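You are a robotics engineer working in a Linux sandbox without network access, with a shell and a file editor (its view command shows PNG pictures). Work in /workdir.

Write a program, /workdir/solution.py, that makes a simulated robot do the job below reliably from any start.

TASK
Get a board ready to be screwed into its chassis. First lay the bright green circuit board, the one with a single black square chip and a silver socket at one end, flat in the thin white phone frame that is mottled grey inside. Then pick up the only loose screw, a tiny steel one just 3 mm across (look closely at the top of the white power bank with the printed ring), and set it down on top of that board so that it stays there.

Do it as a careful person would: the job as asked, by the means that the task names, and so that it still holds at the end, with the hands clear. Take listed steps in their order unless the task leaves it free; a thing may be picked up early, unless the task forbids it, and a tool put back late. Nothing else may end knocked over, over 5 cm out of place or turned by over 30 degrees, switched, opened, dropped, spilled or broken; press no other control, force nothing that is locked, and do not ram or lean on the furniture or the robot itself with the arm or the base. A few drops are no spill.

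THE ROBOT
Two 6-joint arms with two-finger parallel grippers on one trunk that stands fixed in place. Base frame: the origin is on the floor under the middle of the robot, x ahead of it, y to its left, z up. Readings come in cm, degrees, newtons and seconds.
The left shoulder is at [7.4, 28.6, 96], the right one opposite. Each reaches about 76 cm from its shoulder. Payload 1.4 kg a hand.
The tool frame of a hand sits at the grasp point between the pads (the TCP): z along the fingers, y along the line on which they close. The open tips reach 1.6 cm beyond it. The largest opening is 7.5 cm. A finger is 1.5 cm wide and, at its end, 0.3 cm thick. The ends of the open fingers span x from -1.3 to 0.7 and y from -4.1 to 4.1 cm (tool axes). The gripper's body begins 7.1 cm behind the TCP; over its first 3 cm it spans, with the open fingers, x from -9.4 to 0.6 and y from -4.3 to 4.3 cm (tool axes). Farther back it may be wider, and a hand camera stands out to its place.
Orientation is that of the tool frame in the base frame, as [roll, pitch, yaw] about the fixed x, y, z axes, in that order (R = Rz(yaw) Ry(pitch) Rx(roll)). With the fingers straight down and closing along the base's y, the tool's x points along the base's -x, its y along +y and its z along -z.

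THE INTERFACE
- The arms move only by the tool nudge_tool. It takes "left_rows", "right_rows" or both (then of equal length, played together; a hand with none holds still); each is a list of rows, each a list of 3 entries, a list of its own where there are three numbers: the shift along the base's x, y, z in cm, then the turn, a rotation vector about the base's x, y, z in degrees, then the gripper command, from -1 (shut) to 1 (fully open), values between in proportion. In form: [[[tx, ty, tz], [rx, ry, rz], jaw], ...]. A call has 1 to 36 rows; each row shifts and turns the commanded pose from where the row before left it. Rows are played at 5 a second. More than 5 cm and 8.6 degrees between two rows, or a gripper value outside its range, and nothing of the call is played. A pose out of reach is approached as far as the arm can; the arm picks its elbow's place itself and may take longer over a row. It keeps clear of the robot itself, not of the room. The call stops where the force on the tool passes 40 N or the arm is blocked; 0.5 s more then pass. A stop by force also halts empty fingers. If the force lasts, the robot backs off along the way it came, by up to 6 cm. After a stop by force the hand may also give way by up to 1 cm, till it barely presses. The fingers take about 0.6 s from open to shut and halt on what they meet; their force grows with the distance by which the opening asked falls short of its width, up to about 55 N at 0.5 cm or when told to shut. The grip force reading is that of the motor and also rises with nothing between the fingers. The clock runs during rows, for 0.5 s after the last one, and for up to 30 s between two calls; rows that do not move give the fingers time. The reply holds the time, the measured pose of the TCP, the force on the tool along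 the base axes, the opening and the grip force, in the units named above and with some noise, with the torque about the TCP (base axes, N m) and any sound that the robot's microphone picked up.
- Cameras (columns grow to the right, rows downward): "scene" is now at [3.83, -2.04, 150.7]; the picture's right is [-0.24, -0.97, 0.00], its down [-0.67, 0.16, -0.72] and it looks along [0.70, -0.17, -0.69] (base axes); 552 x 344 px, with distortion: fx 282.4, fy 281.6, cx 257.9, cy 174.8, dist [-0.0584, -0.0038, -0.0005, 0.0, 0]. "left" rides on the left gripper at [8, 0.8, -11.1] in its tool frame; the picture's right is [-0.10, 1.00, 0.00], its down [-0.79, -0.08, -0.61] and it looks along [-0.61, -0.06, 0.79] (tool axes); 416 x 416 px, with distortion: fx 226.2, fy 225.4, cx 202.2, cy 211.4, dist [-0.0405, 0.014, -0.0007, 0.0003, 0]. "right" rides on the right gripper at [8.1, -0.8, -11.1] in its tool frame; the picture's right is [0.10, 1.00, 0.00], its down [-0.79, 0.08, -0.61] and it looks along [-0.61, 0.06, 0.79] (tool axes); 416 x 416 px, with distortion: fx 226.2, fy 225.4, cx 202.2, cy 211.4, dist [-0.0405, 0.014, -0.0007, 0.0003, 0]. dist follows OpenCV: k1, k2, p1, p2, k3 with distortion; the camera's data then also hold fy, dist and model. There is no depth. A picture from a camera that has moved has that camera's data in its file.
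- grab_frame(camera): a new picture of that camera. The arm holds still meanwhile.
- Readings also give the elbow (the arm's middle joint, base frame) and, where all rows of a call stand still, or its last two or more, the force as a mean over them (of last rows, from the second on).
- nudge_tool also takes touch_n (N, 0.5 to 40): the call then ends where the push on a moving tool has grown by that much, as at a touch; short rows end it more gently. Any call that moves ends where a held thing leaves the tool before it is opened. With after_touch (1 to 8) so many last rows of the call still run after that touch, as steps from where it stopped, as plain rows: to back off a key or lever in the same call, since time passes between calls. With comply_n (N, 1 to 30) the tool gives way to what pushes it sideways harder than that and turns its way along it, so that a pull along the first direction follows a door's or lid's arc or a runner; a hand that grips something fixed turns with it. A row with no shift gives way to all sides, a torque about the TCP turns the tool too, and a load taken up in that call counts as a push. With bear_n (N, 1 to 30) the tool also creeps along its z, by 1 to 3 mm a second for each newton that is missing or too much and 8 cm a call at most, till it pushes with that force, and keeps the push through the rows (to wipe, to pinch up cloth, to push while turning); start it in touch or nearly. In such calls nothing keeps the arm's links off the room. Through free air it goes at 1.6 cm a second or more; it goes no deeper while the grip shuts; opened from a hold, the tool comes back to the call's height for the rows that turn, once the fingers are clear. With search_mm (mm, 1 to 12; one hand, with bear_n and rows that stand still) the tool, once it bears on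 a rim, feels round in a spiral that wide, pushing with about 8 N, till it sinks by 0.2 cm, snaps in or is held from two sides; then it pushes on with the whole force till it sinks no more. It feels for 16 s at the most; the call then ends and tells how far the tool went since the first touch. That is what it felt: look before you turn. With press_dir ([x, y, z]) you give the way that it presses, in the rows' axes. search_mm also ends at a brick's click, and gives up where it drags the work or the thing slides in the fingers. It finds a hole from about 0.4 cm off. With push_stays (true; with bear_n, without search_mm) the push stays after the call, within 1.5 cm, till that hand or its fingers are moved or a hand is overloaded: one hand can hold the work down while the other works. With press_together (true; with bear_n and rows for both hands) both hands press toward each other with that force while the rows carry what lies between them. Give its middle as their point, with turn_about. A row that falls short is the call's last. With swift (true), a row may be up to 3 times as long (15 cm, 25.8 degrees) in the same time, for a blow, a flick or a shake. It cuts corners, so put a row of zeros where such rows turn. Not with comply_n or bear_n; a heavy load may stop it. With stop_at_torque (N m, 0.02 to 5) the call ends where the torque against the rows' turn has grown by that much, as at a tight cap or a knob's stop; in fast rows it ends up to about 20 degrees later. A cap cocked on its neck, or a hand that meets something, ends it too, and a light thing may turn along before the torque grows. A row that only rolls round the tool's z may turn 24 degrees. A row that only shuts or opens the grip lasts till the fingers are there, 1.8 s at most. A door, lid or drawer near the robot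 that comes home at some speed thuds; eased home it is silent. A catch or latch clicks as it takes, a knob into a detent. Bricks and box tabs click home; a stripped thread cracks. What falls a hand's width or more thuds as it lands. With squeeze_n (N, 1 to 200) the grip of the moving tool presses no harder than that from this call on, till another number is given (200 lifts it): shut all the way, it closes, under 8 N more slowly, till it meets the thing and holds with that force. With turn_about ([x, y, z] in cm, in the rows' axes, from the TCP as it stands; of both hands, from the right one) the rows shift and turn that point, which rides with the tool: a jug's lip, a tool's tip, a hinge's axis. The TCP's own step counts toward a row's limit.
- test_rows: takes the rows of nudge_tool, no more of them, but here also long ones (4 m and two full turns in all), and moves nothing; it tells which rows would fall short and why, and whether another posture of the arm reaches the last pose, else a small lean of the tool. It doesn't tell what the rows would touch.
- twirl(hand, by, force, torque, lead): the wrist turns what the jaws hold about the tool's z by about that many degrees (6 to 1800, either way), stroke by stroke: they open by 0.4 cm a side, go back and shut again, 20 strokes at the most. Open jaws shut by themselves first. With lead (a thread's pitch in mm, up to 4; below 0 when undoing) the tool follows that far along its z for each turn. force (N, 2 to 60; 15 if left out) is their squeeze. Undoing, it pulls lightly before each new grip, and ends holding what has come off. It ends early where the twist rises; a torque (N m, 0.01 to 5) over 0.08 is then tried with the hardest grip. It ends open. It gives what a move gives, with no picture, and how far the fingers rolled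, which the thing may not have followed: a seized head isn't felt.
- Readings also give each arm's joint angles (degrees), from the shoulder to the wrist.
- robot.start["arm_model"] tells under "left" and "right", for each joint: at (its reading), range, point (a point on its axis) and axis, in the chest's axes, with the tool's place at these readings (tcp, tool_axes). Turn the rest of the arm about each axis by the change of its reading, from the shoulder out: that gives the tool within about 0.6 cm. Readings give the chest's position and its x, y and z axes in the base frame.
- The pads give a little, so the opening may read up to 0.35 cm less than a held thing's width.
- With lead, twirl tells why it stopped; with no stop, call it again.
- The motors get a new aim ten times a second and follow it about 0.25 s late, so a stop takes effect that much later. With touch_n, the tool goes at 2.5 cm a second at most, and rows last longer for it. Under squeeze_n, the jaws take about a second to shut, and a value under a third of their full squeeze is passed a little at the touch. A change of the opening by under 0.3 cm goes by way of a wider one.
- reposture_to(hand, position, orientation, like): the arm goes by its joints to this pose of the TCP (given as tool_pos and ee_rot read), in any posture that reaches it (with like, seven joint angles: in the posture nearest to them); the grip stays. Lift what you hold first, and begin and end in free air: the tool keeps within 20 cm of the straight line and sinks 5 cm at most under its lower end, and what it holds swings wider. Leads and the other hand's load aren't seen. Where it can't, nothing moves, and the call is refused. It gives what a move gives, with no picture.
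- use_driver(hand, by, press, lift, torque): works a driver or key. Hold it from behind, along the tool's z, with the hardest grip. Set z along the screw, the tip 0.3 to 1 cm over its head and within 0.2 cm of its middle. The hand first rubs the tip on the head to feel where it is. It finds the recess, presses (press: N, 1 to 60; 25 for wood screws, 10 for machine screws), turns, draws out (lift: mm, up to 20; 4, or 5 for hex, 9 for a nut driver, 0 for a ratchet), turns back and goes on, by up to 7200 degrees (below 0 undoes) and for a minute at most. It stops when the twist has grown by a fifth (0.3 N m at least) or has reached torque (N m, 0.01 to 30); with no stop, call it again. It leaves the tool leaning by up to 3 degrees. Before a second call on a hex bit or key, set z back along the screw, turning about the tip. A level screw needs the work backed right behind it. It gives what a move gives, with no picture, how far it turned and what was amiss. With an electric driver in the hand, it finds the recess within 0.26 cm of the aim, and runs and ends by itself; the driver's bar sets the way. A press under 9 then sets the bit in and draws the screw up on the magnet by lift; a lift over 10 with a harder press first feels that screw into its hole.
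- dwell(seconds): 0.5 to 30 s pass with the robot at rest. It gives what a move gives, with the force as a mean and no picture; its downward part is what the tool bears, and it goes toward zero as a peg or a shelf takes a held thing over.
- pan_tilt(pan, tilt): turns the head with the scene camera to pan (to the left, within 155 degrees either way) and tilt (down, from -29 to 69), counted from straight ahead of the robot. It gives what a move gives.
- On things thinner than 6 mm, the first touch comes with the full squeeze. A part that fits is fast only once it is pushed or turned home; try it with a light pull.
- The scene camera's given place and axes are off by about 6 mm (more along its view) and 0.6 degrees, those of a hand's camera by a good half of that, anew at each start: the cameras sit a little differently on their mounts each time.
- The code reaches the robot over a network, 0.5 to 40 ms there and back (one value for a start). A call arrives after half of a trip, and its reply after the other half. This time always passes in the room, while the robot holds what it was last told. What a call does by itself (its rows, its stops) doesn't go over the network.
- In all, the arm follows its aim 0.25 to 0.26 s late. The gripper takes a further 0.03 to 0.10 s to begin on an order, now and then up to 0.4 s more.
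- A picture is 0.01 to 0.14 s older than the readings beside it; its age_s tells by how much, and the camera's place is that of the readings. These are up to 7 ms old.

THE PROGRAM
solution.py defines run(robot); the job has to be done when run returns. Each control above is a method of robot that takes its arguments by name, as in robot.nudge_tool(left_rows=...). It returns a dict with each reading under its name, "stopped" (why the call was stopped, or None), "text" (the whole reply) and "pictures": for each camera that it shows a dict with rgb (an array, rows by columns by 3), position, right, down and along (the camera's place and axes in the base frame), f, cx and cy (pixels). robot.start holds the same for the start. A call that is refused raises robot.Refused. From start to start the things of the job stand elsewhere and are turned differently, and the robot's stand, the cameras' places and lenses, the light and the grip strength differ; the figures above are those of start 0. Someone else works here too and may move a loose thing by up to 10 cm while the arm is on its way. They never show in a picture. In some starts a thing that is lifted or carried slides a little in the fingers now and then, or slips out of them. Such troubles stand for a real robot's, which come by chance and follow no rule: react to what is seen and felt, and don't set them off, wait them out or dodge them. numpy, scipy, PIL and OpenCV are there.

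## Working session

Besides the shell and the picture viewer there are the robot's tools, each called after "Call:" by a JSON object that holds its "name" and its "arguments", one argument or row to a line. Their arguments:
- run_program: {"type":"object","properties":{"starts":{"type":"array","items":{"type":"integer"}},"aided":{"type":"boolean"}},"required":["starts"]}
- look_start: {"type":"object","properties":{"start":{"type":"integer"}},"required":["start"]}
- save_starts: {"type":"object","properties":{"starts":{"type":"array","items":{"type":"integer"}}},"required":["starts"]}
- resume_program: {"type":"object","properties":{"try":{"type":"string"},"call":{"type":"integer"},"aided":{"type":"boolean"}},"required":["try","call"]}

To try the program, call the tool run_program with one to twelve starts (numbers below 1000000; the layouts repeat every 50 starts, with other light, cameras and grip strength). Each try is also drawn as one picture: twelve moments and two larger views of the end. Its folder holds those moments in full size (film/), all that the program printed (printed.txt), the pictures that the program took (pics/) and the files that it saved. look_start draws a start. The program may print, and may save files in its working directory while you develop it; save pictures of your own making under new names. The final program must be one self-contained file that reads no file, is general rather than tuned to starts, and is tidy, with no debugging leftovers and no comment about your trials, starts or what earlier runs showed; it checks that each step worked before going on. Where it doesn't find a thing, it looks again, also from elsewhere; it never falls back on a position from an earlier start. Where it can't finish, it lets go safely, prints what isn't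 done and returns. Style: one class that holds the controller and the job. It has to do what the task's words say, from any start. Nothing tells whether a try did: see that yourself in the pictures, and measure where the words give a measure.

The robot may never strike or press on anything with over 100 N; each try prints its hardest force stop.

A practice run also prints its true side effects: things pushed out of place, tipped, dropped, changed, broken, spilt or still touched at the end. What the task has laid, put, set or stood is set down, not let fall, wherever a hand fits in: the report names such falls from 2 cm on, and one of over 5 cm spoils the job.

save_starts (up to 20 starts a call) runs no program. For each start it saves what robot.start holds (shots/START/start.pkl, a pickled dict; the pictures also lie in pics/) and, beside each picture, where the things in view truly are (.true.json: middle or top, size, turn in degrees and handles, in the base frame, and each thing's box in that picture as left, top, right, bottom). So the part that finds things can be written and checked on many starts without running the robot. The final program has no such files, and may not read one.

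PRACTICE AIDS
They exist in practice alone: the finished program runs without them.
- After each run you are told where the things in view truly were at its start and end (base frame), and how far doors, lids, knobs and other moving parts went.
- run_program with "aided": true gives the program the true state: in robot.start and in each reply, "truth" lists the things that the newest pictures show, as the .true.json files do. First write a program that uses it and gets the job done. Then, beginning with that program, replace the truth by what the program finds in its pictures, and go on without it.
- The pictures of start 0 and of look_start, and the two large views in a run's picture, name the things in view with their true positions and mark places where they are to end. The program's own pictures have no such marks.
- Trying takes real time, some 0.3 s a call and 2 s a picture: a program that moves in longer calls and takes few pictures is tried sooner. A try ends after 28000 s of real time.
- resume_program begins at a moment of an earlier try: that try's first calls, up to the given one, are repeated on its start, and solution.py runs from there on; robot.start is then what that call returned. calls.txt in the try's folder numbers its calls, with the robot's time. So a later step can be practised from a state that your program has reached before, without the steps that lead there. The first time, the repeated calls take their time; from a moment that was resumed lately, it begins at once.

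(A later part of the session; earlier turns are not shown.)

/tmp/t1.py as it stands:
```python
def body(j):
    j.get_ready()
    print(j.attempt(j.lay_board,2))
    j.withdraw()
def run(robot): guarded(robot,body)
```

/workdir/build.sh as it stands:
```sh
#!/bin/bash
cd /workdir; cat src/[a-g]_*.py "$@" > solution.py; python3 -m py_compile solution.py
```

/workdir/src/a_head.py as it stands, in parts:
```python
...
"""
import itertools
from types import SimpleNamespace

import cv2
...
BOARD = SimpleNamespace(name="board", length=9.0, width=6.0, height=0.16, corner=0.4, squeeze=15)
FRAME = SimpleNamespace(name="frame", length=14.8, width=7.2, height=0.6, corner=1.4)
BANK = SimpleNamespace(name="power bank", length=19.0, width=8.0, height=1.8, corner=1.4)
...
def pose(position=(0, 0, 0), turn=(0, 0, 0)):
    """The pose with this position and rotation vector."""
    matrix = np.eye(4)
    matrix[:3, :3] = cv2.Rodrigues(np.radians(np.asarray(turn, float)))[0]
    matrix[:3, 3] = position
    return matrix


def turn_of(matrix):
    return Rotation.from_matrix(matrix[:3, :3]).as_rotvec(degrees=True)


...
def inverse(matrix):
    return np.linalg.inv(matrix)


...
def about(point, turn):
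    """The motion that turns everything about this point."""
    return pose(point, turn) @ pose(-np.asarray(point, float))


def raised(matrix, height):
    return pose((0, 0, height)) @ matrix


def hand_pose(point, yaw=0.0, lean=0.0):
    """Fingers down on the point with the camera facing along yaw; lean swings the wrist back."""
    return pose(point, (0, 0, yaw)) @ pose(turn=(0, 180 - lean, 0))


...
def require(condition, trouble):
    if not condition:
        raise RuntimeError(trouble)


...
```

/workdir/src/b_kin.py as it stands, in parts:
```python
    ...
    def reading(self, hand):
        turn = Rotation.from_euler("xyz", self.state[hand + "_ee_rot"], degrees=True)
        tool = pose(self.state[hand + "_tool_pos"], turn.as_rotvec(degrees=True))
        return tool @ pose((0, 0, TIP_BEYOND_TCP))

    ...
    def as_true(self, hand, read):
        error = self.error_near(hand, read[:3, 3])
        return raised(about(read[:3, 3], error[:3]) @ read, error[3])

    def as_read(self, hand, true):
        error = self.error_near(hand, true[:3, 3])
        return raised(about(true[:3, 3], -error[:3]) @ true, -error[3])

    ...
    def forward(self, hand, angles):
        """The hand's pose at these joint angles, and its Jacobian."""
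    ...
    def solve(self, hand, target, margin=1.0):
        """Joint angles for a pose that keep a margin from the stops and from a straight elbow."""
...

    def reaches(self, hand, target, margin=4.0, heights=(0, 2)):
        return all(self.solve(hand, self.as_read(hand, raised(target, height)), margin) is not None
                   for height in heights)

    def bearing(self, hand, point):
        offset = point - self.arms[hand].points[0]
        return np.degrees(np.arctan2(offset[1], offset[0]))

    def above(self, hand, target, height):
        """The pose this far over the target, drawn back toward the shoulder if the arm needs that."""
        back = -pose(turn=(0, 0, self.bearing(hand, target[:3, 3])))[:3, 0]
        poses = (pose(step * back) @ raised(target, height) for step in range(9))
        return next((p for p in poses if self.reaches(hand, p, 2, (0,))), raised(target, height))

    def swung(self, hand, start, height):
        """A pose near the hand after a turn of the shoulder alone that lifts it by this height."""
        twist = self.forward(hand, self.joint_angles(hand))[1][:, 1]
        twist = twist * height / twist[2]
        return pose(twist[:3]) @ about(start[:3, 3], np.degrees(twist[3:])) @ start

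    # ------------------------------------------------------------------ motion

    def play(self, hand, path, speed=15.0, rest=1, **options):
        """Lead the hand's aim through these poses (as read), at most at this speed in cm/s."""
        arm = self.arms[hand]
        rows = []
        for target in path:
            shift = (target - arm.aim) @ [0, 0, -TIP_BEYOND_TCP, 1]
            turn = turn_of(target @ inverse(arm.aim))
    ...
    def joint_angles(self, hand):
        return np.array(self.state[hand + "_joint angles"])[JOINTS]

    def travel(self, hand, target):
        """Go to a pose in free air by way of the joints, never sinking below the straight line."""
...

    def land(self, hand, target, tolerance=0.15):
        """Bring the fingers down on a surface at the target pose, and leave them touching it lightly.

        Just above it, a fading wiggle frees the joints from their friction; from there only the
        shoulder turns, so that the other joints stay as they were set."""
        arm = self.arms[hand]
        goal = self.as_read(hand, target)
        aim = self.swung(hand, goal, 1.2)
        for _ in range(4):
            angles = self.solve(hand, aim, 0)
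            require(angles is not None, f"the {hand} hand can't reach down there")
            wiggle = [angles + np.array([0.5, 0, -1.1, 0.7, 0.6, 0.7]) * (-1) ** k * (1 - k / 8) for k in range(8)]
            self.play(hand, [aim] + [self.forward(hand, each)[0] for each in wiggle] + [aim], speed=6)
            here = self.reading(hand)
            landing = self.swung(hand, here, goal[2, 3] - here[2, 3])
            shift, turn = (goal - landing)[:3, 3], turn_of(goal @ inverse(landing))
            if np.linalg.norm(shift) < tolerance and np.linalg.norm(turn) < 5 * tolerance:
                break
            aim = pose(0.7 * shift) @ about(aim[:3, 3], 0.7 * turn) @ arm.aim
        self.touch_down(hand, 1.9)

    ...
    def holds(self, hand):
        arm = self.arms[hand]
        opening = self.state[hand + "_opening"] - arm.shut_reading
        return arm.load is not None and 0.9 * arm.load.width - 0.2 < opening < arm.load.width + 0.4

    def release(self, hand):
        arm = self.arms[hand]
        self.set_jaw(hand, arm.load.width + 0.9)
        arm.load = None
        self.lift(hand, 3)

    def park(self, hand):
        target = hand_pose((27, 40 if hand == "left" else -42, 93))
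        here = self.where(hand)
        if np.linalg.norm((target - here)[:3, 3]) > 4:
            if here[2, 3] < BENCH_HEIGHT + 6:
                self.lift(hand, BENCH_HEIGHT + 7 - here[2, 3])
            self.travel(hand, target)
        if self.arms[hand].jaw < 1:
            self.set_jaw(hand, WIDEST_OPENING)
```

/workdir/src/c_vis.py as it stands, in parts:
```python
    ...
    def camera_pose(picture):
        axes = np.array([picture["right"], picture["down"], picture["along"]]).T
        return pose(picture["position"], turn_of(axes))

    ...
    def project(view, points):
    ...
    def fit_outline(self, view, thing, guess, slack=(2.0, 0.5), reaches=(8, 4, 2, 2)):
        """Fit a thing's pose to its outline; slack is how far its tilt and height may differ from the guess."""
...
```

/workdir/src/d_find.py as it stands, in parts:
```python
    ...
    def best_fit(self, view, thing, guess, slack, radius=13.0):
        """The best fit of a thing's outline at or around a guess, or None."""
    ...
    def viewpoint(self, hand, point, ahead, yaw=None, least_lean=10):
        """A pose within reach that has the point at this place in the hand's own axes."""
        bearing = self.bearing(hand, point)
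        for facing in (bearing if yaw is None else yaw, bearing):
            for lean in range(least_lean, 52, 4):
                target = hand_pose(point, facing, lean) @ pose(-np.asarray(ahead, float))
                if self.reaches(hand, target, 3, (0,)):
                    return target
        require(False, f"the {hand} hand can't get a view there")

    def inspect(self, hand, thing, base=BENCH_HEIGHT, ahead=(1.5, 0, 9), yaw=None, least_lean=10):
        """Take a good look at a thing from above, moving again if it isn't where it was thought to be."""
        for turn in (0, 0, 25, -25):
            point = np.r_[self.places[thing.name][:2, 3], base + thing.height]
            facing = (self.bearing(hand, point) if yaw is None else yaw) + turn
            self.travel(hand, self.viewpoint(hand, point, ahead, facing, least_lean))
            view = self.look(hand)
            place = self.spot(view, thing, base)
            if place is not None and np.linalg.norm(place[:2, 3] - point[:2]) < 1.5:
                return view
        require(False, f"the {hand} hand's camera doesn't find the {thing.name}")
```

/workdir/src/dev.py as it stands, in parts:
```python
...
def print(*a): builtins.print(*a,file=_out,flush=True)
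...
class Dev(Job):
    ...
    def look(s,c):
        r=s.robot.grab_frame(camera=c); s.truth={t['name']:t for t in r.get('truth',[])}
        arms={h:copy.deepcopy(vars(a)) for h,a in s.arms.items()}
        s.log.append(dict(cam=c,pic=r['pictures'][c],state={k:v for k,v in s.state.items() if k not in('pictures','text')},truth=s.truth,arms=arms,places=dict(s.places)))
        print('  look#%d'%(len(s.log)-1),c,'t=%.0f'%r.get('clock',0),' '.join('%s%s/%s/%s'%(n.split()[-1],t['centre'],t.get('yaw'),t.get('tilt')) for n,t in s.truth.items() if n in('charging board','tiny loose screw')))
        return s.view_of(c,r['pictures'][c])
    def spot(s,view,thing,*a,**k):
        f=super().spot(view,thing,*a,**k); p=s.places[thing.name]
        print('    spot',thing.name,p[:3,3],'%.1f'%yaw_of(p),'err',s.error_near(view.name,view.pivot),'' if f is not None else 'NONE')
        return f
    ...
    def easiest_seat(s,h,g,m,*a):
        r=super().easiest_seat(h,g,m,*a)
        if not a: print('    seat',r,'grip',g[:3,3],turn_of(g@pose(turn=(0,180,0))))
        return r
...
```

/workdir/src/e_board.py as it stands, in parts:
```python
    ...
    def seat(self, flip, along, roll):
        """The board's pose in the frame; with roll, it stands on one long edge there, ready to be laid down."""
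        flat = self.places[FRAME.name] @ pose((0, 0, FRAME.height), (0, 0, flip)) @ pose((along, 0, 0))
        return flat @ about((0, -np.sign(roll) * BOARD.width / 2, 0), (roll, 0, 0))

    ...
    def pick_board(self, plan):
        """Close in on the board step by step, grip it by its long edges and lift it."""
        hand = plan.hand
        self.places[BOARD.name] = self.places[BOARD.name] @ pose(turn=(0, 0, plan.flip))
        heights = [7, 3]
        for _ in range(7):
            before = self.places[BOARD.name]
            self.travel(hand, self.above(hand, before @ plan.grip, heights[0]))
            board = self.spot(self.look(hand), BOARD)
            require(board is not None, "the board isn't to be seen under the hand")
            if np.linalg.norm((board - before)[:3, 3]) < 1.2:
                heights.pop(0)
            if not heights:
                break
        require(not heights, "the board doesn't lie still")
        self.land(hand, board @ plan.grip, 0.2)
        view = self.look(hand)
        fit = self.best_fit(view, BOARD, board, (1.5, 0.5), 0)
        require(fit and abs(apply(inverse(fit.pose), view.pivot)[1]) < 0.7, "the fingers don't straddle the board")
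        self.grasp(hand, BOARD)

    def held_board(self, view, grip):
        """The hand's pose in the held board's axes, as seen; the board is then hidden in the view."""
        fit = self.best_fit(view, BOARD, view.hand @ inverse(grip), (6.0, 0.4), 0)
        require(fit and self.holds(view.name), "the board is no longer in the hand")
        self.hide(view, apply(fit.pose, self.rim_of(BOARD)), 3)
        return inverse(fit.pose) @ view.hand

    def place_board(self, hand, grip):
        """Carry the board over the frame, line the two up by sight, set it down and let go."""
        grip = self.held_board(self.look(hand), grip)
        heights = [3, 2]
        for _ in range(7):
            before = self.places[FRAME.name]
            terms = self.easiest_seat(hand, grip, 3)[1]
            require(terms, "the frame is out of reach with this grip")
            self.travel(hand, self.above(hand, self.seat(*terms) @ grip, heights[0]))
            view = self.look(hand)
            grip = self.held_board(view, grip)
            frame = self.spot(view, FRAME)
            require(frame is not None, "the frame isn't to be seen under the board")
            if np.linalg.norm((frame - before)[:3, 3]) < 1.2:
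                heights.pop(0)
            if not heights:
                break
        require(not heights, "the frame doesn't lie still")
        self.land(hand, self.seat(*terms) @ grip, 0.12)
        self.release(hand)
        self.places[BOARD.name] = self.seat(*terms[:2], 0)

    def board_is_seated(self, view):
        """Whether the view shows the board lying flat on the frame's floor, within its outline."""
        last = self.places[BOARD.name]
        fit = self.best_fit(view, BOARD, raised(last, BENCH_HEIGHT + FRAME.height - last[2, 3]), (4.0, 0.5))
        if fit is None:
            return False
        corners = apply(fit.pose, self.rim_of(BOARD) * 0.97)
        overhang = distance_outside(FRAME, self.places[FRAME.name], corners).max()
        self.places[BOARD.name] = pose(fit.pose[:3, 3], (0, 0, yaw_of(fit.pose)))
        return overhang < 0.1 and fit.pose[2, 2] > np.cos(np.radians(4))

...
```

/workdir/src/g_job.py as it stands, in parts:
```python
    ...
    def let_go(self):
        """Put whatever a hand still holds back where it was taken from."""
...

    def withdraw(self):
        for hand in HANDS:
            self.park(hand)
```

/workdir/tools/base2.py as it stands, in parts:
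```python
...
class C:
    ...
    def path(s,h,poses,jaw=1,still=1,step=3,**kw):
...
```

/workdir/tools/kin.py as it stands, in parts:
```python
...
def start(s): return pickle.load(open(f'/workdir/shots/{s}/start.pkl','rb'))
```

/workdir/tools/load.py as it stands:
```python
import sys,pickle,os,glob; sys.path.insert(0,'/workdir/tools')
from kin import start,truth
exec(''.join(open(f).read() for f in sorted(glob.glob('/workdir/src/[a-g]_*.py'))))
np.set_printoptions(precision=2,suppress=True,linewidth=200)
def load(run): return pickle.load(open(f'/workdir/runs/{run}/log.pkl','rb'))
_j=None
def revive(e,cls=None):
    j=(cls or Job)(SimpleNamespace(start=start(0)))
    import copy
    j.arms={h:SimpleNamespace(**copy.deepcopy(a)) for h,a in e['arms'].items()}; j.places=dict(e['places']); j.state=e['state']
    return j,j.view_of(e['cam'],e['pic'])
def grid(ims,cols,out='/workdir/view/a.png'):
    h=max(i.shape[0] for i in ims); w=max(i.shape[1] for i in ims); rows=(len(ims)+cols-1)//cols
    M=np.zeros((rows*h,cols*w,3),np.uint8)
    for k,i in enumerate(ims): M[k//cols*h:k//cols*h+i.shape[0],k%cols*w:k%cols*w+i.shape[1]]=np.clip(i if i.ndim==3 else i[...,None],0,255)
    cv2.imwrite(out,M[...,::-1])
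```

View /workdir/view/a.png

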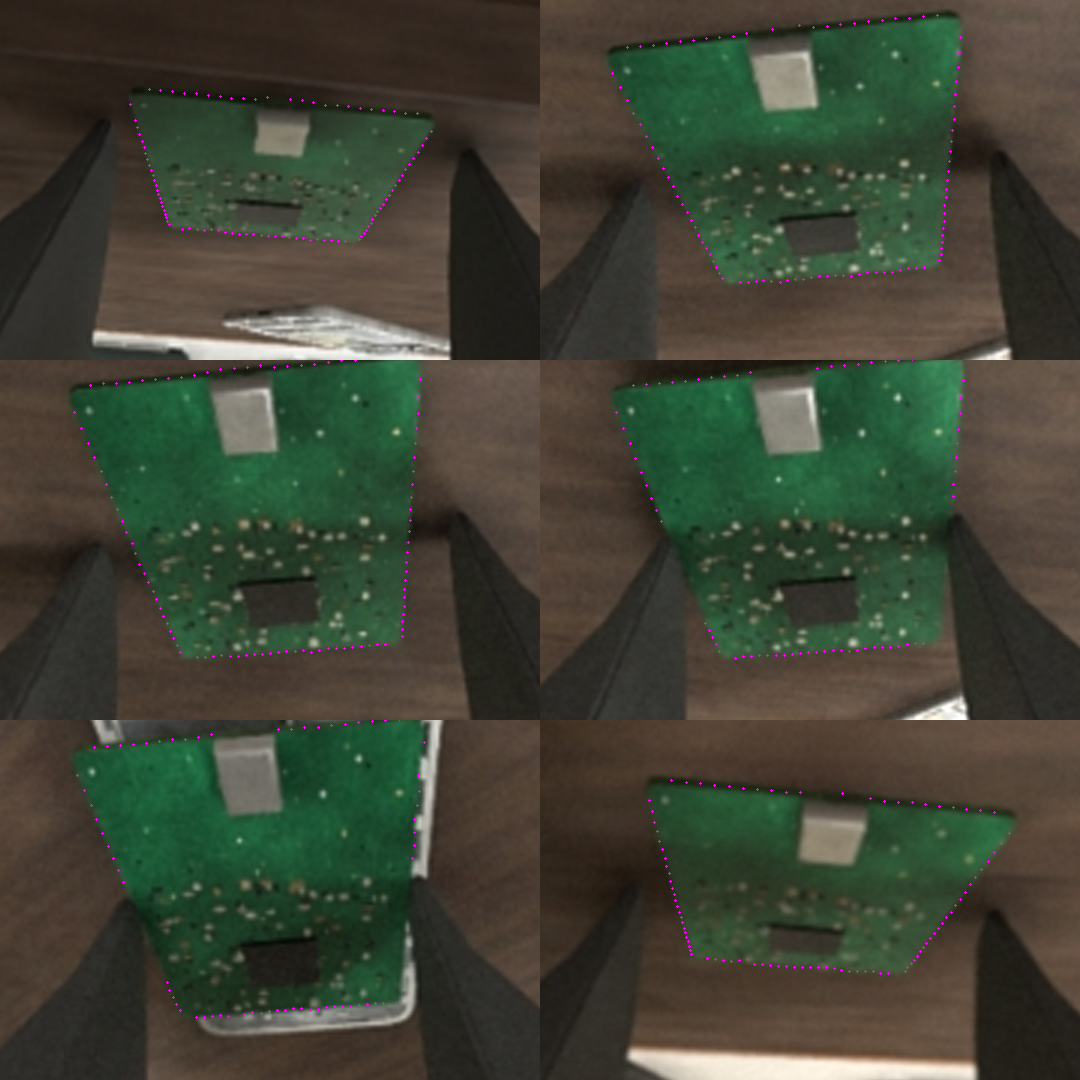

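```bash
cd /workdir; cat > /tmp/f2.py <<'E'
exec(open('/workdir/tools/load.py').read())
ims=[]
def show(j,v,f,thing,tag):
    im=cv2.resize(v.rgb,None,fx=3,fy=3,interpolation=cv2.INTER_CUBIC)
    c=np.array([208,190.])
    if f:
        print(tag,'su %.2f seen %.2f st %.1f'%(f.support,f.seen,f.strain),f.sides,f.pose[:3,3],turn_of(f.pose))
        for e in f.edges: cv2.circle(im,tuple(np.round(e*3+1).astype(int)),1,(255,0,255),-1)
        c=j.project(v,f.pose[:3,3])
    x,y=np.clip(c*3-[200,290],0,None).astype(int); ims.append(im[y:y+540,x:x+400])
L=load('015_start1')
for i in (1,2,8,9):
    j,v=revive(L[i]); g=j.places['frame']
    f=j.best_fit(v,FRAME,g,(1.5,.5) if i>1 else (4,1.2)); show(j,v,f,FRAME,i)
    for r in ((5,3,2,2),(24,14,8,5,3,2)):
        f=j.fit_outline(v,FRAME,g,(1.5,.5),r); print('   su %.2f seen %.2f st %.1f'%(f.support,f.seen,f.strain),f.sides,f.pose[:3,3],turn_of(f.pose))
grid(ims,4)
E
python3 /tmp/f2.py
```

```text
1 su 0.96 seen 0.96 st 1.0 [24 24 24 20] [54.34 -1.84 77.4 ] [ -4.51   1.86 144.46]Traceback (most recent call last):
  File "/tmp/f2.py", line 16, in <module>
    f=j.fit_outline(v,FRAME,g,(1.5,.5),r); print('   su %.2f seen %.2f st %.1f'%(f.support,f.seen,f.strain),f.sides,f.pose[:3,3],turn_of(f.pose))
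                                                                                 ^^^^^^^^^
AttributeError: 'NoneType' object has no attribute 'support'
```

View /workdir/view/a.png

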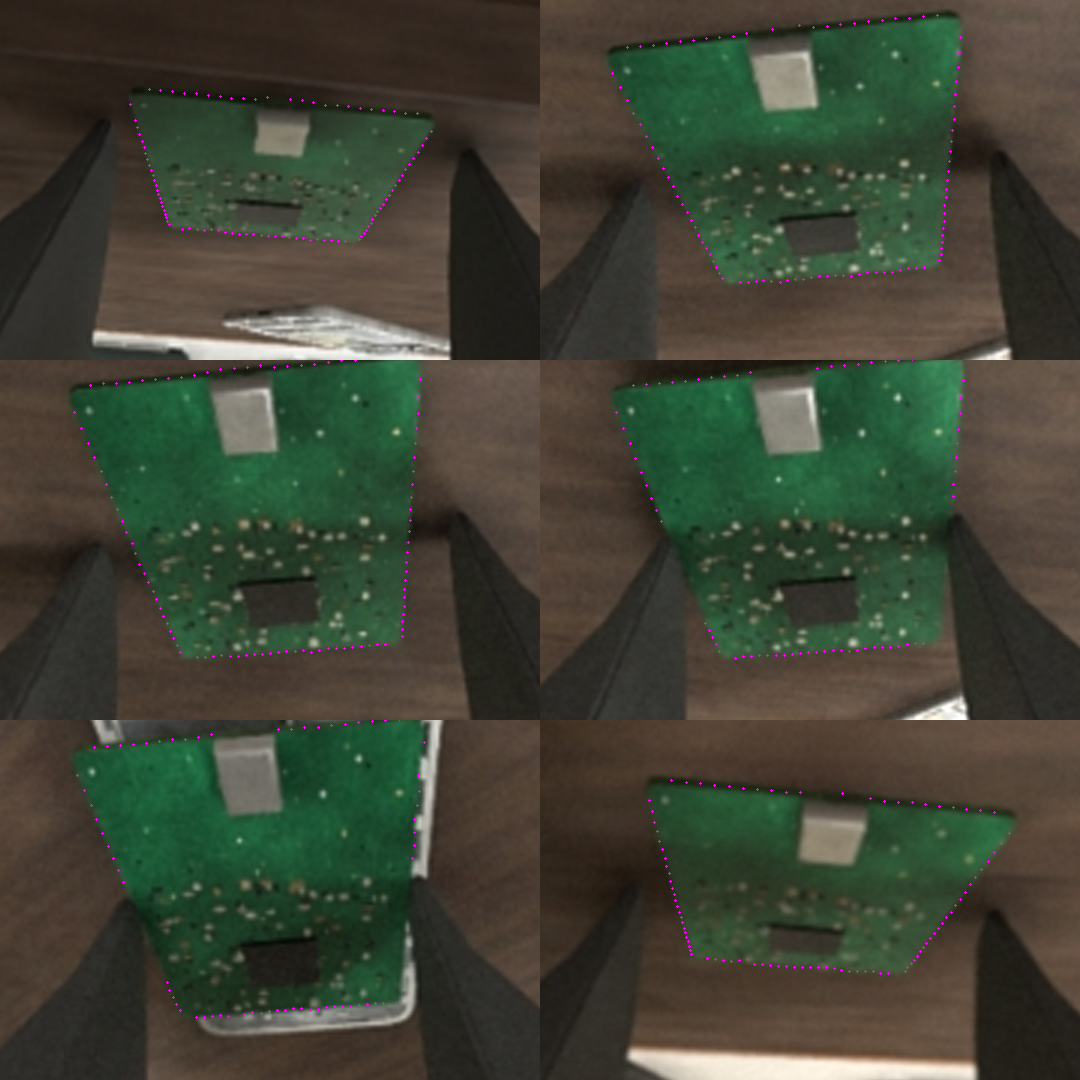

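```bash
cd /workdir; sed -i 's/; print(.   su %.2f/; f and print(\x27   su %.2f/' /tmp/f2.py; python3 /tmp/f2.py
```

```text
1 su 0.96 seen 0.96 st 1.0 [24 24 24 20] [54.34 -1.84 77.4 ] [ -4.51   1.86 144.46]
   su 0.96 seen 0.96 st 2.5 [24 24 24 20] [54.34 -1.84 77.4 ] [ -4.51   1.82 144.47]
2 su 1.00 seen 1.00 st 2.7 [24 24 24 24] [55.2  -2.46 77.42] [ -2.97   0.73 144.38]
   su 0.44 seen 0.30 st 3.1 [13  3 13  0] [50.07  1.21 77.1 ] [ -5.86  -1.65 144.42]
   su 1.00 seen 1.00 st 2.7 [24 24 24 24] [55.2  -2.46 77.42] [ -2.97   0.73 144.38]
8 su 1.00 seen 1.00 st 2.6 [24 24 24 24] [53.63 -1.22 74.67] [  3.38  -0.1  144.5 ]
   su 0.23 seen 0.23 st 0.0 [ 1  0  0 21] [54.07 -0.11 76.  ] [  0.     0.   144.85]
   su 1.00 seen 1.00 st 2.6 [24 24 24 24] [53.63 -1.22 74.67] [  3.38  -0.1  144.5 ]
9 su 0.95 seen 0.95 st 0.4 [24 24 24 19] [53.97 -1.51 76.12] [ -0.66  -0.6  144.42]
   su 0.95 seen 0.95 st 0.4 [24 24 24 19] [53.97 -1.51 76.12] [ -0.67  -0.6  144.42]
   su 0.94 seen 0.94 st 0.4 [24 24 24 18] [53.97 -1.51 76.12] [ -0.67  -0.6  144.42]
```

View /workdir/view/a.png

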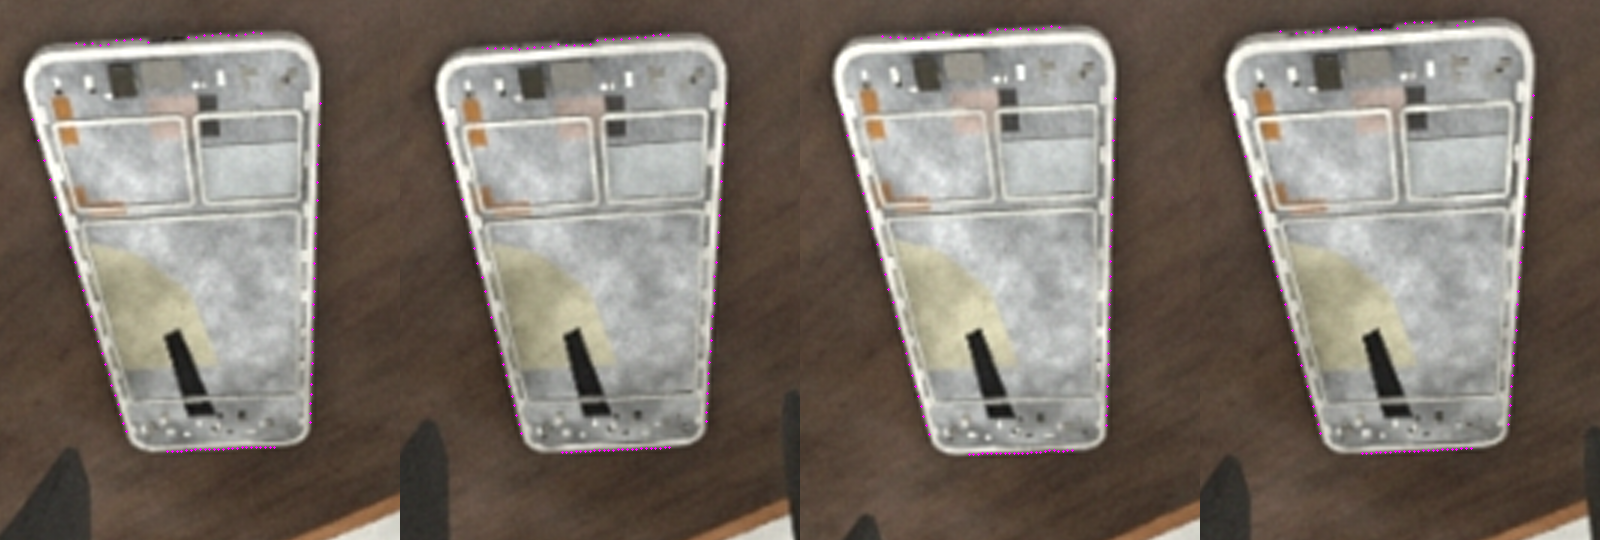

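```bash
cd /workdir; cat > /tmp/f3.py <<'E'
exec(open('/workdir/tools/load.py').read())
L=load('015_start1')
TF=pose((53.7,-0.2,76),(0,0,144))
for i in (1,2,8,9):
    j,v=revive(L[i]); g=j.places['frame']
    f=j.best_fit(v,FRAME,g,(4,1.2))
    true=TF@inverse(f.pose)@v.hand; r=j.reading('left'); rp=j.camera_pose(L[i]['pic'])@inverse(j.arms['left'].mount)
    print(i,'read',r[:3,3],'pic',rp[:3,3],'aim',j.arms['left'].aim[:3,3],'true',true[:3,3],'d',(true-rp)[:3,3],turn_of(true@inverse(rp)),L[i]['pic'].get('age_s'),j.joint_angles('left'), j.arms['left'].errors)
E
python3 /tmp/f3.py; cat runs/015_start1/calls.txt | head -20 | cut -c1-200
```

```text
1 read [52.66  1.19 86.05] pic [52.68  1.22 86.11] aim [52.37  1.2  85.51] true [52.49  2.5  84.9 ] d [-0.19  1.29 -1.21] [ 2.39  2.8  -0.53] 0.033 [31.7 56.  46.3 55.2 90.1 -0.2] []
2 read [52.88 -0.47 86.75] pic [52.88 -0.45 86.83] aim [52.78 -0.73 86.83] true [51.67  1.63 84.32] d [-1.21  2.08 -2.51] [ 3.7   4.72 -0.41] 0.037 [33.  64.2 28.8 65.4 89.9  0. ] [(array([52.68,  1.22, 84.9 ]), array([ 2.38,  2.81,  0.  , -1.21]))]
8 read [53.02  1.   88.64] pic [53.03  0.99 88.71] aim [52.9   0.86 88.14] true [52.66  2.23 87.44] d [-0.37  1.24 -1.27] [ 2.58  2.43 -0.5 ] 0.031 [31.4 54.9 42.9 57.9 89.1 -0.4] [(array([52.88, -0.45, 84.32]), array([ 3.59,  4.78,  0.  , -2.52])), (array([36.92, -8.82, 79.85]), array([ 4.22,  2.54,  0.  , -1.02]))]
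9 read [52.28  0.04 85.78] pic [52.27  0.02 85.85] aim [52.45 -0.31 86.76] true [52.12  1.41 84.48] d [-0.15  1.39 -1.37] [ 2.34  3.06 -0.45] 0.049 [32.6 54.7 49.7 51.7 89.  -0.1] [(array([36.92, -8.82, 79.85]), array([ 4.22,  2.54,  0.  , -1.02])), (array([53.03,  0.99, 87.46]), array([ 2.74,  2.37,  0.  , -1.26]))]
1 5.6 s nudge_tool
2 7.2 s nudge_tool
3 12.9 s nudge_tool
4 14.5 s nudge_tool
5 17.2 s nudge_tool
6 20.1 s nudge_tool
7 21.5 s pan_tilt
8 21.5 s grab_frame
9 28.4 s nudge_tool
10 28.4 s grab_frame
11 30.2 s nudge_tool
12 30.2 s grab_frame
13 34.8 s nudge_tool
14 34.8 s grab_frame
15 36.1 s nudge_tool
16 36.1 s grab_frame
17 37.5 s nudge_tool
18 37.5 s grab_frame
19 40.9 s nudge_tool
20 42.4 s nudge_tool
```

```bash
cd /workdir; cat > /tmp/f4.py <<'E'
exec(open('/workdir/tools/load.py').read())
import glob
N={'frame':('white phone frame',FRAME,0),'board':('charging board',BOARD,0),'power bank':('wireless power bank',BANK,90)}
for run in sorted(os.listdir('runs')):
    if not os.path.exists(f'runs/{run}/log.pkl') or run<'008': continue
    L=load(run); print(run)
    for i,e in enumerate(L):
        if e['cam']=='scene' or 'arms' not in e: continue
        for h,a in e['arms'].items():
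            a['errors']=[]; a.setdefault('mount_shift',np.zeros(3))
        try: j,v=revive(e)
        except Exception as x: print(x); break
        best=None
        for n,(tn,thing,dy) in N.items():
            t=e['truth'].get(tn)
            if not t or t['tilt']>0 or abs(t['foot_top_z'][0]-76)>.05: continue
            T=pose(t['centre'][:2]+[76],(0,0,t['yaw']+dy))
            if np.linalg.norm(T[:2,3]-v.pivot[:2])>9: continue
            f=j.best_fit(v,thing,T,(4,1.2),5)
            if f and f.seen>.6:
                true=T@inverse(f.pose)@v.hand; q=j.joint_angles(e['cam'])
                R=pose(turn=(0,0,j.bearing(e['cam'],v.pivot)))[:3,:3]
                print('  ',i,e['cam'][0],n[:5],q,'d',(true-v.hand)[:3,3]@R,turn_of(true@inverse(v.hand))@R); break
E
python3 /tmp/f4.py 2>&1 | head -150
```

```text
008_start0
   1 l power [22.7 56.3 48.8 56.1 97.3 21.3] d [-0.5   0.61 -0.37] [0.05 2.06 1.23]
   2 l power [22.7 56.3 48.7 56.1 97.3 21.3] d [-0.5   0.61 -0.38] [0.05 2.   1.23]
   3 l power [21.7 56.6 60.5 38.1 99.3 19.7] d [-0.44  0.4  -0.6 ] [-0.32  2.06  0.51]
   6 l power [ 14.3  46.5  83.7  26.3  54.5 -52.7] d [-0.46  0.44 -0.54] [-0.33  3.21  1.19]
   7 l power [21.9 43.6 93.   2.3 91.1  1.2] d [-0.53  0.58 -0.93] [-0.3   2.9   0.83]
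   8 l power [ 26.5  44.3  87.8  15.3 118.7  38.1] d [-0.39  0.62 -0.65] [-0.21  2.44  0.44]
   9 l power [23.  56.4 48.5 55.9 97.8 21.6] d [-0.55  0.31 -0.38] [0.1  1.92 0.83]
008_start3
   1 l power [20.1 35.  86.6 39.9 96.4 18.8] d [-0.22 -0.25  0.41] [ 0.35 -3.91 -0.66]
   2 l power [19.2 41.8 75.6 46.9 96.1 18.3] d [-0.15 -0.44  0.4 ] [ 0.32 -3.7  -0.83]
   3 l power [17.8 42.7 83.1 31.3 97.3 16.3] d [-0.01 -0.38  0.52] [-0.1  -2.91 -0.94]
   6 l power [  8.8  37.5  98.4  27.4  52.7 -59.2] d [-0.11  0.19  0.53] [ 0.55 -3.13 -0.44]
   7 l power [ 17.3  33.6 109.2  -0.2  87.9  -2.1] d [-0.32 -0.11  0.81] [ 0.54 -3.24 -0.63]
   8 l power [ 22.8  33.9 106.    9.8 116.3  34.7] d [-0.33 -0.36  0.69] [-0.27 -2.65 -0.82]
   9 l power [19.  41.8 75.3 47.1 96.1 18.2] d [-0.17 -0.44  0.37] [ 0.32 -3.78 -0.78]
008_start8
   1 l power [24.3 46.6 66.7 48.3 97.6 22.8] d [-0.37  0.68 -0.35] [ 1.66  2.36 -0.31]
   2 l power [23.4 39.3 85.2 31.9 95.9 23.1] d [-0.42  0.39 -0.51] [ 2.2   2.25 -0.15]
   6 l power [ 13.9  40.4  98.4  16.1  52.  -51.7] d [-0.71  0.59 -0.61] [ 7.11 -1.83  4.92]
   7 l power [ 22.3  37.4 106.2  -6.8  89.3   3.4] d [-0.23  0.69 -0.91] [1.87 2.57 0.42]
   8 l power [ 27.3  38.4 100.9   8.3 117.2  40.2] d [-0.38  0.64 -0.54] [ 1.87  2.87 -0.27]
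   9 l power [23.2 44.9 71.9 43.  95.7 23. ] d [-0.45  0.33 -0.37] [ 2.24  2.3  -0.5 ]
008_start9
   1 l power [13.1 33.7 88.9 38.1 94.  12.1] d [-0.4   0.16  0.09] [ 0.81 -0.66 -1.47]
   2 l power [13.1 36.1 85.2 39.4 93.7 12.5] d [-0.36  0.14  0.14] [ 0.89 -0.57 -1.43]
   3 l power [11.9 38.  92.  23.9 94.  11.2] d [-0.22  0.05  0.06] [ 0.3  -0.15 -2.23]
   6 l power [  2.3  35.9 101.6  27.8  50.1 -66.8] d [-0.01  0.32  0.14] [ 0.39 -1.27 -0.91]
   7 l power [ 10.7  30.7 116.1  -7.   82.9  -6.4] d [-0.31  0.27 -0.06] [ 1.34 -0.13 -1.19]
   8 l power [ 16.6  30.5 114.9  -0.1 112.3  29.1] d [-0.38  0.26 -0.08] [ 0.85  0.63 -1.56]
   9 l power [13.4 35.5 86.2 38.8 94.1 13.1] d [-0.37 -0.05  0.12] [ 1.03 -0.56 -1.6 ]
009_start5
010_start9
   1 l power [13.4 31.4 91.3 38.3 94.2 12.6] d [-0.43  0.04  0.08] [ 0.96 -0.59 -1.51]
   2 l power [13.3 33.6 88.  39.2 93.7 12.6] d [-0.41  0.03  0.14] [ 0.86 -0.78 -1.69]
   3 l power [11.7 52.9 62.  65.7 89.4 -8.3] d [0.06 0.01 0.16] [ 0.42  0.24 -1.5 ]
   4 l power [11.8 52.9 67.3 59.8 89.5 -8.2] d [-0.05  0.03  0.13] [ 0.36  0.24 -1.51]
   5 l power [11.8 54.1 68.1 57.  89.7 -8.3] d [-0.05  0.12  0.14] [ 0.35  0.46 -1.45]
   6 l power [11.9 53.5 69.2 56.2 89.7 -8.1] d [-0.05  0.16  0.14] [ 0.33  0.37 -1.41]
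   7 l power [11.9 53.3 69.5 55.6 89.8 -8.2] d [-0.06  0.17  0.13] [ 0.47  0.51 -1.36]
   8 l power [11.9 53.4 69.3 56.  89.6 -8.1] d [-0.05  0.11  0.12] [ 0.4   0.39 -1.46]
   9 l power [11.9 53.3 68.5 57.8 89.7 -8.1] d [-0.03  0.11  0.08] [ 0.35  0.45 -1.47]
   10 l power [11.9 53.3 68.5 57.8 89.7 -8.1] d [-0.04  0.11  0.08] [ 0.36  0.28 -1.44]
   11 l power [12.  51.6 66.2 61.9 89.7 -8.1] d [-0.03  0.1   0.08] [ 0.36  0.09 -1.38]
   12 l power [  4.1  25.3 115.8   9.5  86.8  -5.3] d [-0.35 -0.02  0.03] [ 1.14 -0.31 -1.35]
   13 l power [  4.1  28.1 117.9   2.7  86.7  -5.1] d [-0.34  0.12  0.04] [ 1.05 -0.39 -1.09]
   14 l power [  4.1  28.1 117.9   2.7  86.7  -5.1] d [-0.34  0.12  0.04] [ 1.08 -0.39 -1.04]
   15 l power [  4.   25.5 116.6   7.3  86.7  -5.1] d [-0.4   0.05  0.04] [ 1.07 -0.38 -1.12]
011_start9
   1 l power [13.4 31.2 91.8 37.9 94.  12.4] d [-0.42  0.14  0.06] [ 0.95 -0.59 -1.4 ]
   2 l power [13.3 33.5 88.1 39.1 93.7 12.6] d [-0.41  0.12  0.12] [ 0.94 -0.72 -1.53]
   3 l power [11.7 52.7 62.1 65.5 89.2 -8.2] d [0.06 0.02 0.13] [ 0.41  0.13 -1.52]
   4 l power [11.7 52.8 67.  60.1 89.3 -8.2] d [-0.01  0.02  0.12] [ 0.39  0.29 -1.5 ]
   5 l power [11.8 54.  68.4 57.4 89.6 -8.4] d [-0.05  0.12  0.13] [ 0.37  0.39 -1.44]
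   6 l power [11.8 53.9 68.4 57.4 89.7 -8.4] d [-0.05  0.17  0.13] [ 0.39  0.42 -1.43]
   7 l power [11.8 53.9 68.5 57.4 89.7 -8.4] d [-0.05  0.19  0.12] [ 0.33  0.38 -1.44]
   8 l power [11.8 50.9 68.3 57.6 89.8 -8.4] d [-0.07  0.16  0.11] [ 0.39  0.14 -1.43]
   9 l power [  4.1  25.4 115.5  10.   86.9  -5.2] d [-0.34 -0.    0.05] [ 1.12 -0.34 -1.38]
   10 l power [  4.   27.9 118.    3.3  86.6  -5. ] d [-0.3   0.13  0.01] [ 1.   -0.37 -1.24]
   11 l power [  4.   27.9 118.    3.3  86.6  -5. ] d [-0.32  0.1   0.04] [ 1.04 -0.31 -1.24]
   12 l power [  3.9  24.5 117.9   3.5  86.6  -5. ] d [-0.34  0.07 -0.01] [ 1.11 -0.46 -1.3 ]
012_start0
   1 l power [23.  53.4 52.9 54.7 97.4 21.8] d [-0.54  0.65 -0.43] [-0.02  2.14  1.29]
   2 l power [23.8 52.5 57.1 51.4 97.9 22.4] d [-0.53  0.6  -0.53] [0.04 2.17 1.21]
   3 r power [41.  51.7 55.9 50.2 89.8  0. ] d [-0.77 -0.53 -0.67] [-1.49  1.94 -0.67]
   4 r power [41.8 76.1 20.3 47.9 89.5  1.4] d [-1.33 -0.82 -1.61] [-1.14  3.18 -0.77]
   5 r power [35.8 59.8 57.2 27.4 85.9 -3.3] d [-0.73 -0.61 -0.95] [-0.83  2.43 -0.46]
   6 r power [35.4 58.  62.8 22.8 86.1 -4.2] d [-0.71 -0.77 -0.86] [-0.81  2.29 -0.35]
   7 r power [35.4 57.  64.9 21.5 85.9 -4.3] d [-0.74 -0.83 -0.92] [-0.8   2.31 -0.38]
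   8 r power [35.4 57.1 64.9 21.5 85.9 -4.3] d [-0.73 -0.78 -0.89] [-0.78  2.29 -0.3 ]
   9 r power [35.3 57.1 64.9 21.5 85.9 -4.3] d [-0.71 -0.77 -0.88] [-0.79  2.31 -0.32]
   10 r power [35.2 55.3 64.9 21.5 85.7 -4.3] d [-0.73 -0.61 -0.91] [-0.85  2.34 -0.22]
012_start2
   1 l power [16.3 48.7 61.8 49.8 95.2 15.2] d [-0.11 -0.33  0.59] [ 1.78 -3.89  2.19]
   2 l power [16.6 51.7 57.  55.4 94.3 16.1] d [-0.05 -0.32  0.44] [ 2.11 -3.8   2.19]
   4 r power [45.1 72.3 33.  30.6 90.1 -0.2] d [-2.02 -2.65 -2.34] [-0.44  5.81  2.14]
013_start1
014_start2
   1 r board [10.7 42.5 71.3 65.7 89.9 -0.2] d [-0.33 -0.35 -0.08] [1.29 3.74 0.75]
   2 r board [ 5.7 40.1 77.3 63.6 90.  44.1] d [-0.33 -0.1  -0.13] [1.72 3.25 1.16]
   3 r board [ 16.3  39.9  77.6  63.1  89.9 -44.3] d [-0.11 -0.74 -0.43] [2.16 5.29 0.8 ]
   4 r board [ 11.    8.2 127.7  14.8  89.9  -0.6] d [-0.33 -0.29 -1.28] [0.68 4.22 1.97]
   5 r board [ 11.    8.2 127.7  14.8  89.9  -0.6] d [-0.34 -0.29 -1.3 ] [0.65 4.2  1.95]
   6 r frame [ 29.   60.   40.1  65.5 110.1  52.3] d [-0.98 -1.39 -1.54] [-0.34  6.17  1.62]
   7 r frame [ 29.   60.   40.1  65.5 110.1  52.3] d [-0.9  -1.38 -1.39] [-0.48  5.88  1.68]
   8 r frame [23.8 41.1 78.8 31.1 90.4  0.4] d [-0.85 -1.32 -1.65] [1.69 3.35 2.62]
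   10 r power [43.6 65.1 32.9 46.9 90.   0.2] d [-1.99 -2.6  -1.88] [0.66 6.09 2.31]
   11 r power [43.6 65.1 32.2 47.  90.   0.2] d [-1.98 -2.61 -1.84] [0.64 5.86 2.33]
   12 l power [14.1 49.7 53.8 66.7 89.9 -0.1] d [-0.14 -0.45  0.32] [ 2.79 -3.71  2.19]
   13 l power [ 14.5  50.7  51.7  70.4  82.6 -48.6] d [ 0.02 -0.13  0.38] [ 2.5  -2.76  2.13]
   14 l power [13.8 50.6 52.3 70.3 97.5 48.9] d [ 0.02 -0.32  0.24] [ 1.84 -3.69  1.48]
   15 l power [ 13.9  23.7 103.1  24.   90.2   0.3] d [-0.3  -0.32  0.65] [ 1.69 -3.61  2.72]
   16 l frame [35.7 56.8 48.7 43.9 90.   0. ] d [ 0.22 -0.51  0.25] [ 1.22 -2.67  2.83]
   17 l frame [ 23.3  61.3  46.2  47.   51.3 -53.7] d [-0.01 -0.48  0.04] [ 2.13 -1.1   2.18]
   18 l frame [ 48.5  61.5  45.8  47.2 128.6  53.8] d [ 0.42 -1.79  0.68] [ 3.15 -2.33  3.46]
   19 l frame [36.1 58.7 47.9 44.4 90.3  0.3] d [ 0.21 -0.81  0.14] [ 1.64 -2.51  2.55]
014_start4
   1 r board [15.5 52.1 52.9 64.7 89.7 -0.4] d [-0.1   0.13 -0.02] [-0.34 -1.97  1.1 ]
   2 r board [15.3 53.1 51.1 68.8 97.3 48.6] d [-0.13  0.29 -0.01] [-0.03 -1.64  1.41]
   3 r board [ 15.9  53.3  51.   68.9  82.8 -48.9] d [ 0.11  0.09 -0.  ] [-1.07 -0.74  0.88]
   4 r board [ 15.6  26.8 102.7  21.1  89.5  -0.6] d [-0.27  0.19  0.14] [-0.59 -1.71  1.39]
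   5 r frame [24.7 56.9 48.2 44.4 89.8  0. ] d [-0.51 -0.55  0.13] [ 1.04 -1.34  1.81]
   6 r frame [ 37.5  62.   45.1  47.7 128.5  53.6] d [-0.12 -0.   -0.31] [-0.47  0.    1.19]
   7 r frame [ 12.3  62.3  44.7  48.   51.6 -53.8] d [-0.54 -0.68 -0.29] [ 1.94 -3.28  1.34]
   8 r frame [24.7 59.5 46.3 45.6 89.6 -0.5] d [-0.53 -0.51  0.03] [ 1.13 -1.11  1.99]
015_start0
   1 r frame [13.2 58.6 47.  40.  90.  -0.4] d [-0.58 -0.63 -0.7 ] [ 0.53  2.09 -0.25]
   2 r board [ 15.4   7.2 134.1   2.   98.1  10.4] d [-0.23 -0.39 -0.72] [-0.05  1.7  -0.25]
   3 r board [ 16.4  12.4 137.9  -7.5  98.3  11.2] d [-0.25 -0.48 -0.62] [-0.17  1.7  -0.32]
   4 r board [ 16.7  19.6 140.2 -16.3  98.   11.7] d [-0.21 -0.48 -0.56] [-0.26  1.84 -0.36]
   6 r frame [13.6 56.1 50.7 37.3 90.3 -0.3] d [-0.56 -0.62 -0.71] [ 0.53  2.16 -0.24]
   7 r board [ 15.    7.2 134.    2.4  97.4  10.6] d [-0.3  -0.44 -0.68] [-0.05  1.68 -0.29]
   8 r board [ 16.2  12.5 137.8  -7.5  97.9  11.3] d [-0.28 -0.48 -0.62] [-0.18  1.69 -0.33]
   9 r board [ 16.5  19.6 140.  -16.1  97.9  11.6] d [-0.19 -0.47 -0.56] [-0.32  1.85 -0.33]
015_start1
   1 l frame [31.7 56.  46.3 55.2 90.1 -0.2] d [-0.83  1.   -1.21] [ 0.57  3.64 -0.53]
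   2 l frame [33.  64.2 28.8 65.4 89.9  0. ] d [-2.15  1.09 -2.51] [ 0.51  5.98 -0.41]
   3 l board [ 53.7  39.   78.6  46.7 113.   63. ] d [-0.99  1.42 -1.04] [0.65 5.12 0.57]
   4 l board [ 55.   42.3  74.2  48.  112.2  65.4] d [-1.02  1.51 -1.01] [0.68 4.83 0.6 ]
   5 l board [ 55.   45.1  78.2  41.3 111.8  65.4] d [-1.05  1.51 -1.01] [0.54 4.84 0.46]
   6 l board [ 55.1  49.2  79.4  37.4 111.7  65.7] d [-1.08  1.46 -0.97] [0.46 4.82 0.35]
   8 l frame [31.4 54.9 42.9 57.9 89.1 -0.4] d [-0.96  0.87 -1.27] [ 0.89  3.41 -0.51]
   9 l frame [32.6 54.7 49.7 51.7 89.  -0.1] d [-0.88  1.06 -1.37] [ 0.45  3.86 -0.47]
   10 l board [ 50.5  43.   74.4  50.1 104.9  61.2] d [-1.04  1.38 -0.89] [0.22 5.13 0.57]
   11 l board [ 52.5  44.6  69.4  52.2 105.8  63.7] d [-1.    1.41 -0.92] [0.53 5.   0.56]
   12 l board [ 52.6  47.4  73.2  45.7 105.8  64. ] d [-1.06  1.46 -0.91] [0.46 4.89 0.46]
   13 l board [ 52.9  51.1  75.4  41.2 105.8  64.5] d [-1.09  1.5  -0.86] [0.28 4.79 0.46]
015_start7
   1 r frame [19.5 64.5 36.  45.3 89.9 -0.3] d [-0.1   0.24  0.18] [-1.85 -1.69  1.35]
   2 r board [ 7.7 42.3 82.3 23.1 95.1  9.7] d [-0.62 -1.39  0.44] [-1.23 -2.    2.02]
   3 r board [ 2.  40.5 86.5 20.6 95.7 10.2] d [-0.26  0.08  0.47] [-1.09 -2.02  2.3 ]
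   4 r board [-1.3 39.9 87.6 19.9 95.2  9. ] d [-0.26  0.01  0.44] [-1.21 -2.03  2.26]
   5 r board [-1.3 42.5 89.8 13.8 95.2  8.9] d [-0.24  0.05  0.52] [-1.38 -2.11  2.23]
   6 r board [-1.4 46.7 91.8  8.4 94.2  8.5] d [-0.22 -0.01  0.5 ] [-1.37 -2.15  2.17]
   8 r frame [18.9 58.3 49.1 36.9 88.3  0.2] d [-0.09  0.13  0.2 ] [-1.87 -1.98  1.48]
   9 r board [-1.1 39.5 88.2 19.5 93.3  7.2] d [-0.23  0.06  0.44] [-1.25 -2.11  2.41]
   10 r board [-1.3 42.4 90.4 13.1 94.5  8.5] d [-0.22  0.09  0.53] [-1.16 -2.16  2.37]
   11 r board [-1.5 46.9 91.6  8.4 94.6  8.6] d [-0.21  0.04  0.49] [-1.47 -2.13  2.17]
```

```bash
cd /workdir; python3 - <<'E'
p='/workdir/src/b_kin.py'; s=open(p).read()
a=s.index('    def above(self'); b=s.index('    # ------------------------------------------------------------------ motion')
s=s[:a]+'''    def swung(self, hand, start, height):
        """The pose after a turn of the shoulder alone that lifts the hand by this height."""
        angles = self.solve(hand, start, 0)
        twist = self.forward(hand, self.joint_angles(hand) if angles is None else angles)[1][:, 1]
        twist = twist * height / twist[2]
        return pose(twist[:3]) @ about(start[:3, 3], np.degrees(twist[3:])) @ start

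    def above(self, hand, target, height):
        """A pose this far over the target; close to it, one that keeps the elbow as it will be down there."""
        if height > 3 and self.reaches(hand, raised(target, height), 4, (0,)):
            return raised(target, height)
        return self.as_true(hand, self.swung(hand, self.as_read(hand, target), height))

'''+s[b:]
s=s.replace('''    def land(self''','''    def approach(self, hand, target, heights, sight):
        """Come down over a target by stages; at each, sight() tells anew where it is, till it stays put."""
        heights = list(heights)
        for _ in range(len(heights) + 5):
            expected = self.as_read(hand, target)
            self.travel(hand, self.above(hand, target, heights[0]))
            target = sight()
            if np.linalg.norm((self.as_read(hand, target) - expected)[:3, 3]) < 0.3 * heights[0]:
                heights.pop(0)
            if not heights:
                return target
        require(False, f"the {hand} hand's target doesn't stay put")

    def land(self''')
s=s.replace('''        target = hand_pose((27, 40 if hand == "left" else -42, 93))
''','''        require(not self.holds(hand), f"the {hand} hand still holds something")
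        target = hand_pose((27, 40 if hand == "left" else -42, 93))
''')
s=s.replace('''heights=(0, 2)):
        return all(self.solve(hand, self.as_read(hand, raised(target, height)), margin) is not None
                   for height in heights)''','''):
        return self.solve(hand, self.as_read(hand, target), margin) is not None''').replace('margin=4.0, )','margin=4.0)').replace('raised(target, height), 4, (0,))','raised(target, height))')
open(p,'w').write(s)
p='/workdir/src/d_find.py'; s=open(p).read()
s=s.replace('target, 3, (0,))','target, 7)')
s=s.replace('''        if fit is None:
            return None
        tilt''','''        require(fit, f"the {view.name} hand's camera doesn't find the {thing.name}")
        tilt''')
a=s.index('        for turn in (0, 0, 25, -25):')
s=s[:a]+'''        for turn in (0, 0, 25, -25):
            point = np.r_[self.places[thing.name][:2, 3], base + thing.height]
            facing = (self.bearing(hand, point) if yaw is None else yaw) + turn
            self.travel(hand, self.viewpoint(hand, point, ahead, facing, least_lean))
            view = self.look(hand)
            with suppress(RuntimeError):
                if np.linalg.norm(self.spot(view, thing, base)[:2, 3] - point[:2]) < 2.5:
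                    return view
        require(False, f"the {hand} hand's camera doesn't find the {thing.name}")
'''
open(p,'w').write(s)
p='/workdir/src/a_head.py'; s=open(p).read()
s=s.replace('import itertools\n','import itertools\nfrom contextlib import suppress\n')
open(p,'w').write(s)
p='/workdir/src/e_board.py'; s=open(p).read()
a=s.index('        heights = [7, 3]'); b=s.index('        view = self.look(hand)\n        fit = self.best_fit(view, BOARD, board')
s=s[:a]+'''        target = self.approach(hand, self.places[BOARD.name] @ plan.grip, (7, 3),
                               lambda: self.spot(self.look(hand), BOARD) @ plan.grip)
        self.land(hand, target, 0.2)
'''+s[b:].replace('BOARD, board, (1.5','BOARD, self.places[BOARD.name], (1.5')
a=s.index('        grip = self.held_board(self.look(hand), grip)'); b=s.index('    def board_is_seated')
s=s[:a]+'''        def target():
            terms = self.easiest_seat(hand, grip, 4)[1]
            require(terms, "the frame is out of reach with this grip")
            self.places[BOARD.name] = self.seat(*terms[:2], 0)
            return self.seat(*terms) @ grip

        def sight():
            nonlocal grip
            view = self.look(hand)
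            grip = self.held_board(view, grip)
            self.spot(view, FRAME)
            return target()

        grip = self.held_board(self.look(hand), grip)
        self.land(hand, self.approach(hand, target(), (3, 2), sight), 0.12)
        self.release(hand)

'''+s[b:]
open(p,'w').write(s)
p='/workdir/src/g_job.py'; s=open(p).read()
s=s.replace('''    def withdraw(self):
''','''    def withdraw(self):
        self.let_go()
''')
open(p,'w').write(s)
p='/workdir/src/dev.py'; s=open(p).read()
s=s.replace(",'' if f is not None else 'NONE')",",'q',s.joint_angles(view.name))").replace("'t=%.0f'%r.get('clock',0)","'t=%.0f'%s.state['clock']")
open(p,'w').write(s)
E
grep -n "def reaches" -A3 src/b_kin.py; ./build.sh src/dev.py /tmp/t1.py
```

```text
75:    def reaches(self, hand, target, margin=4.0):
76-        return self.solve(hand, self.as_read(hand, target), margin) is not None
77-
78-    def bearing(self, hand, point):
```

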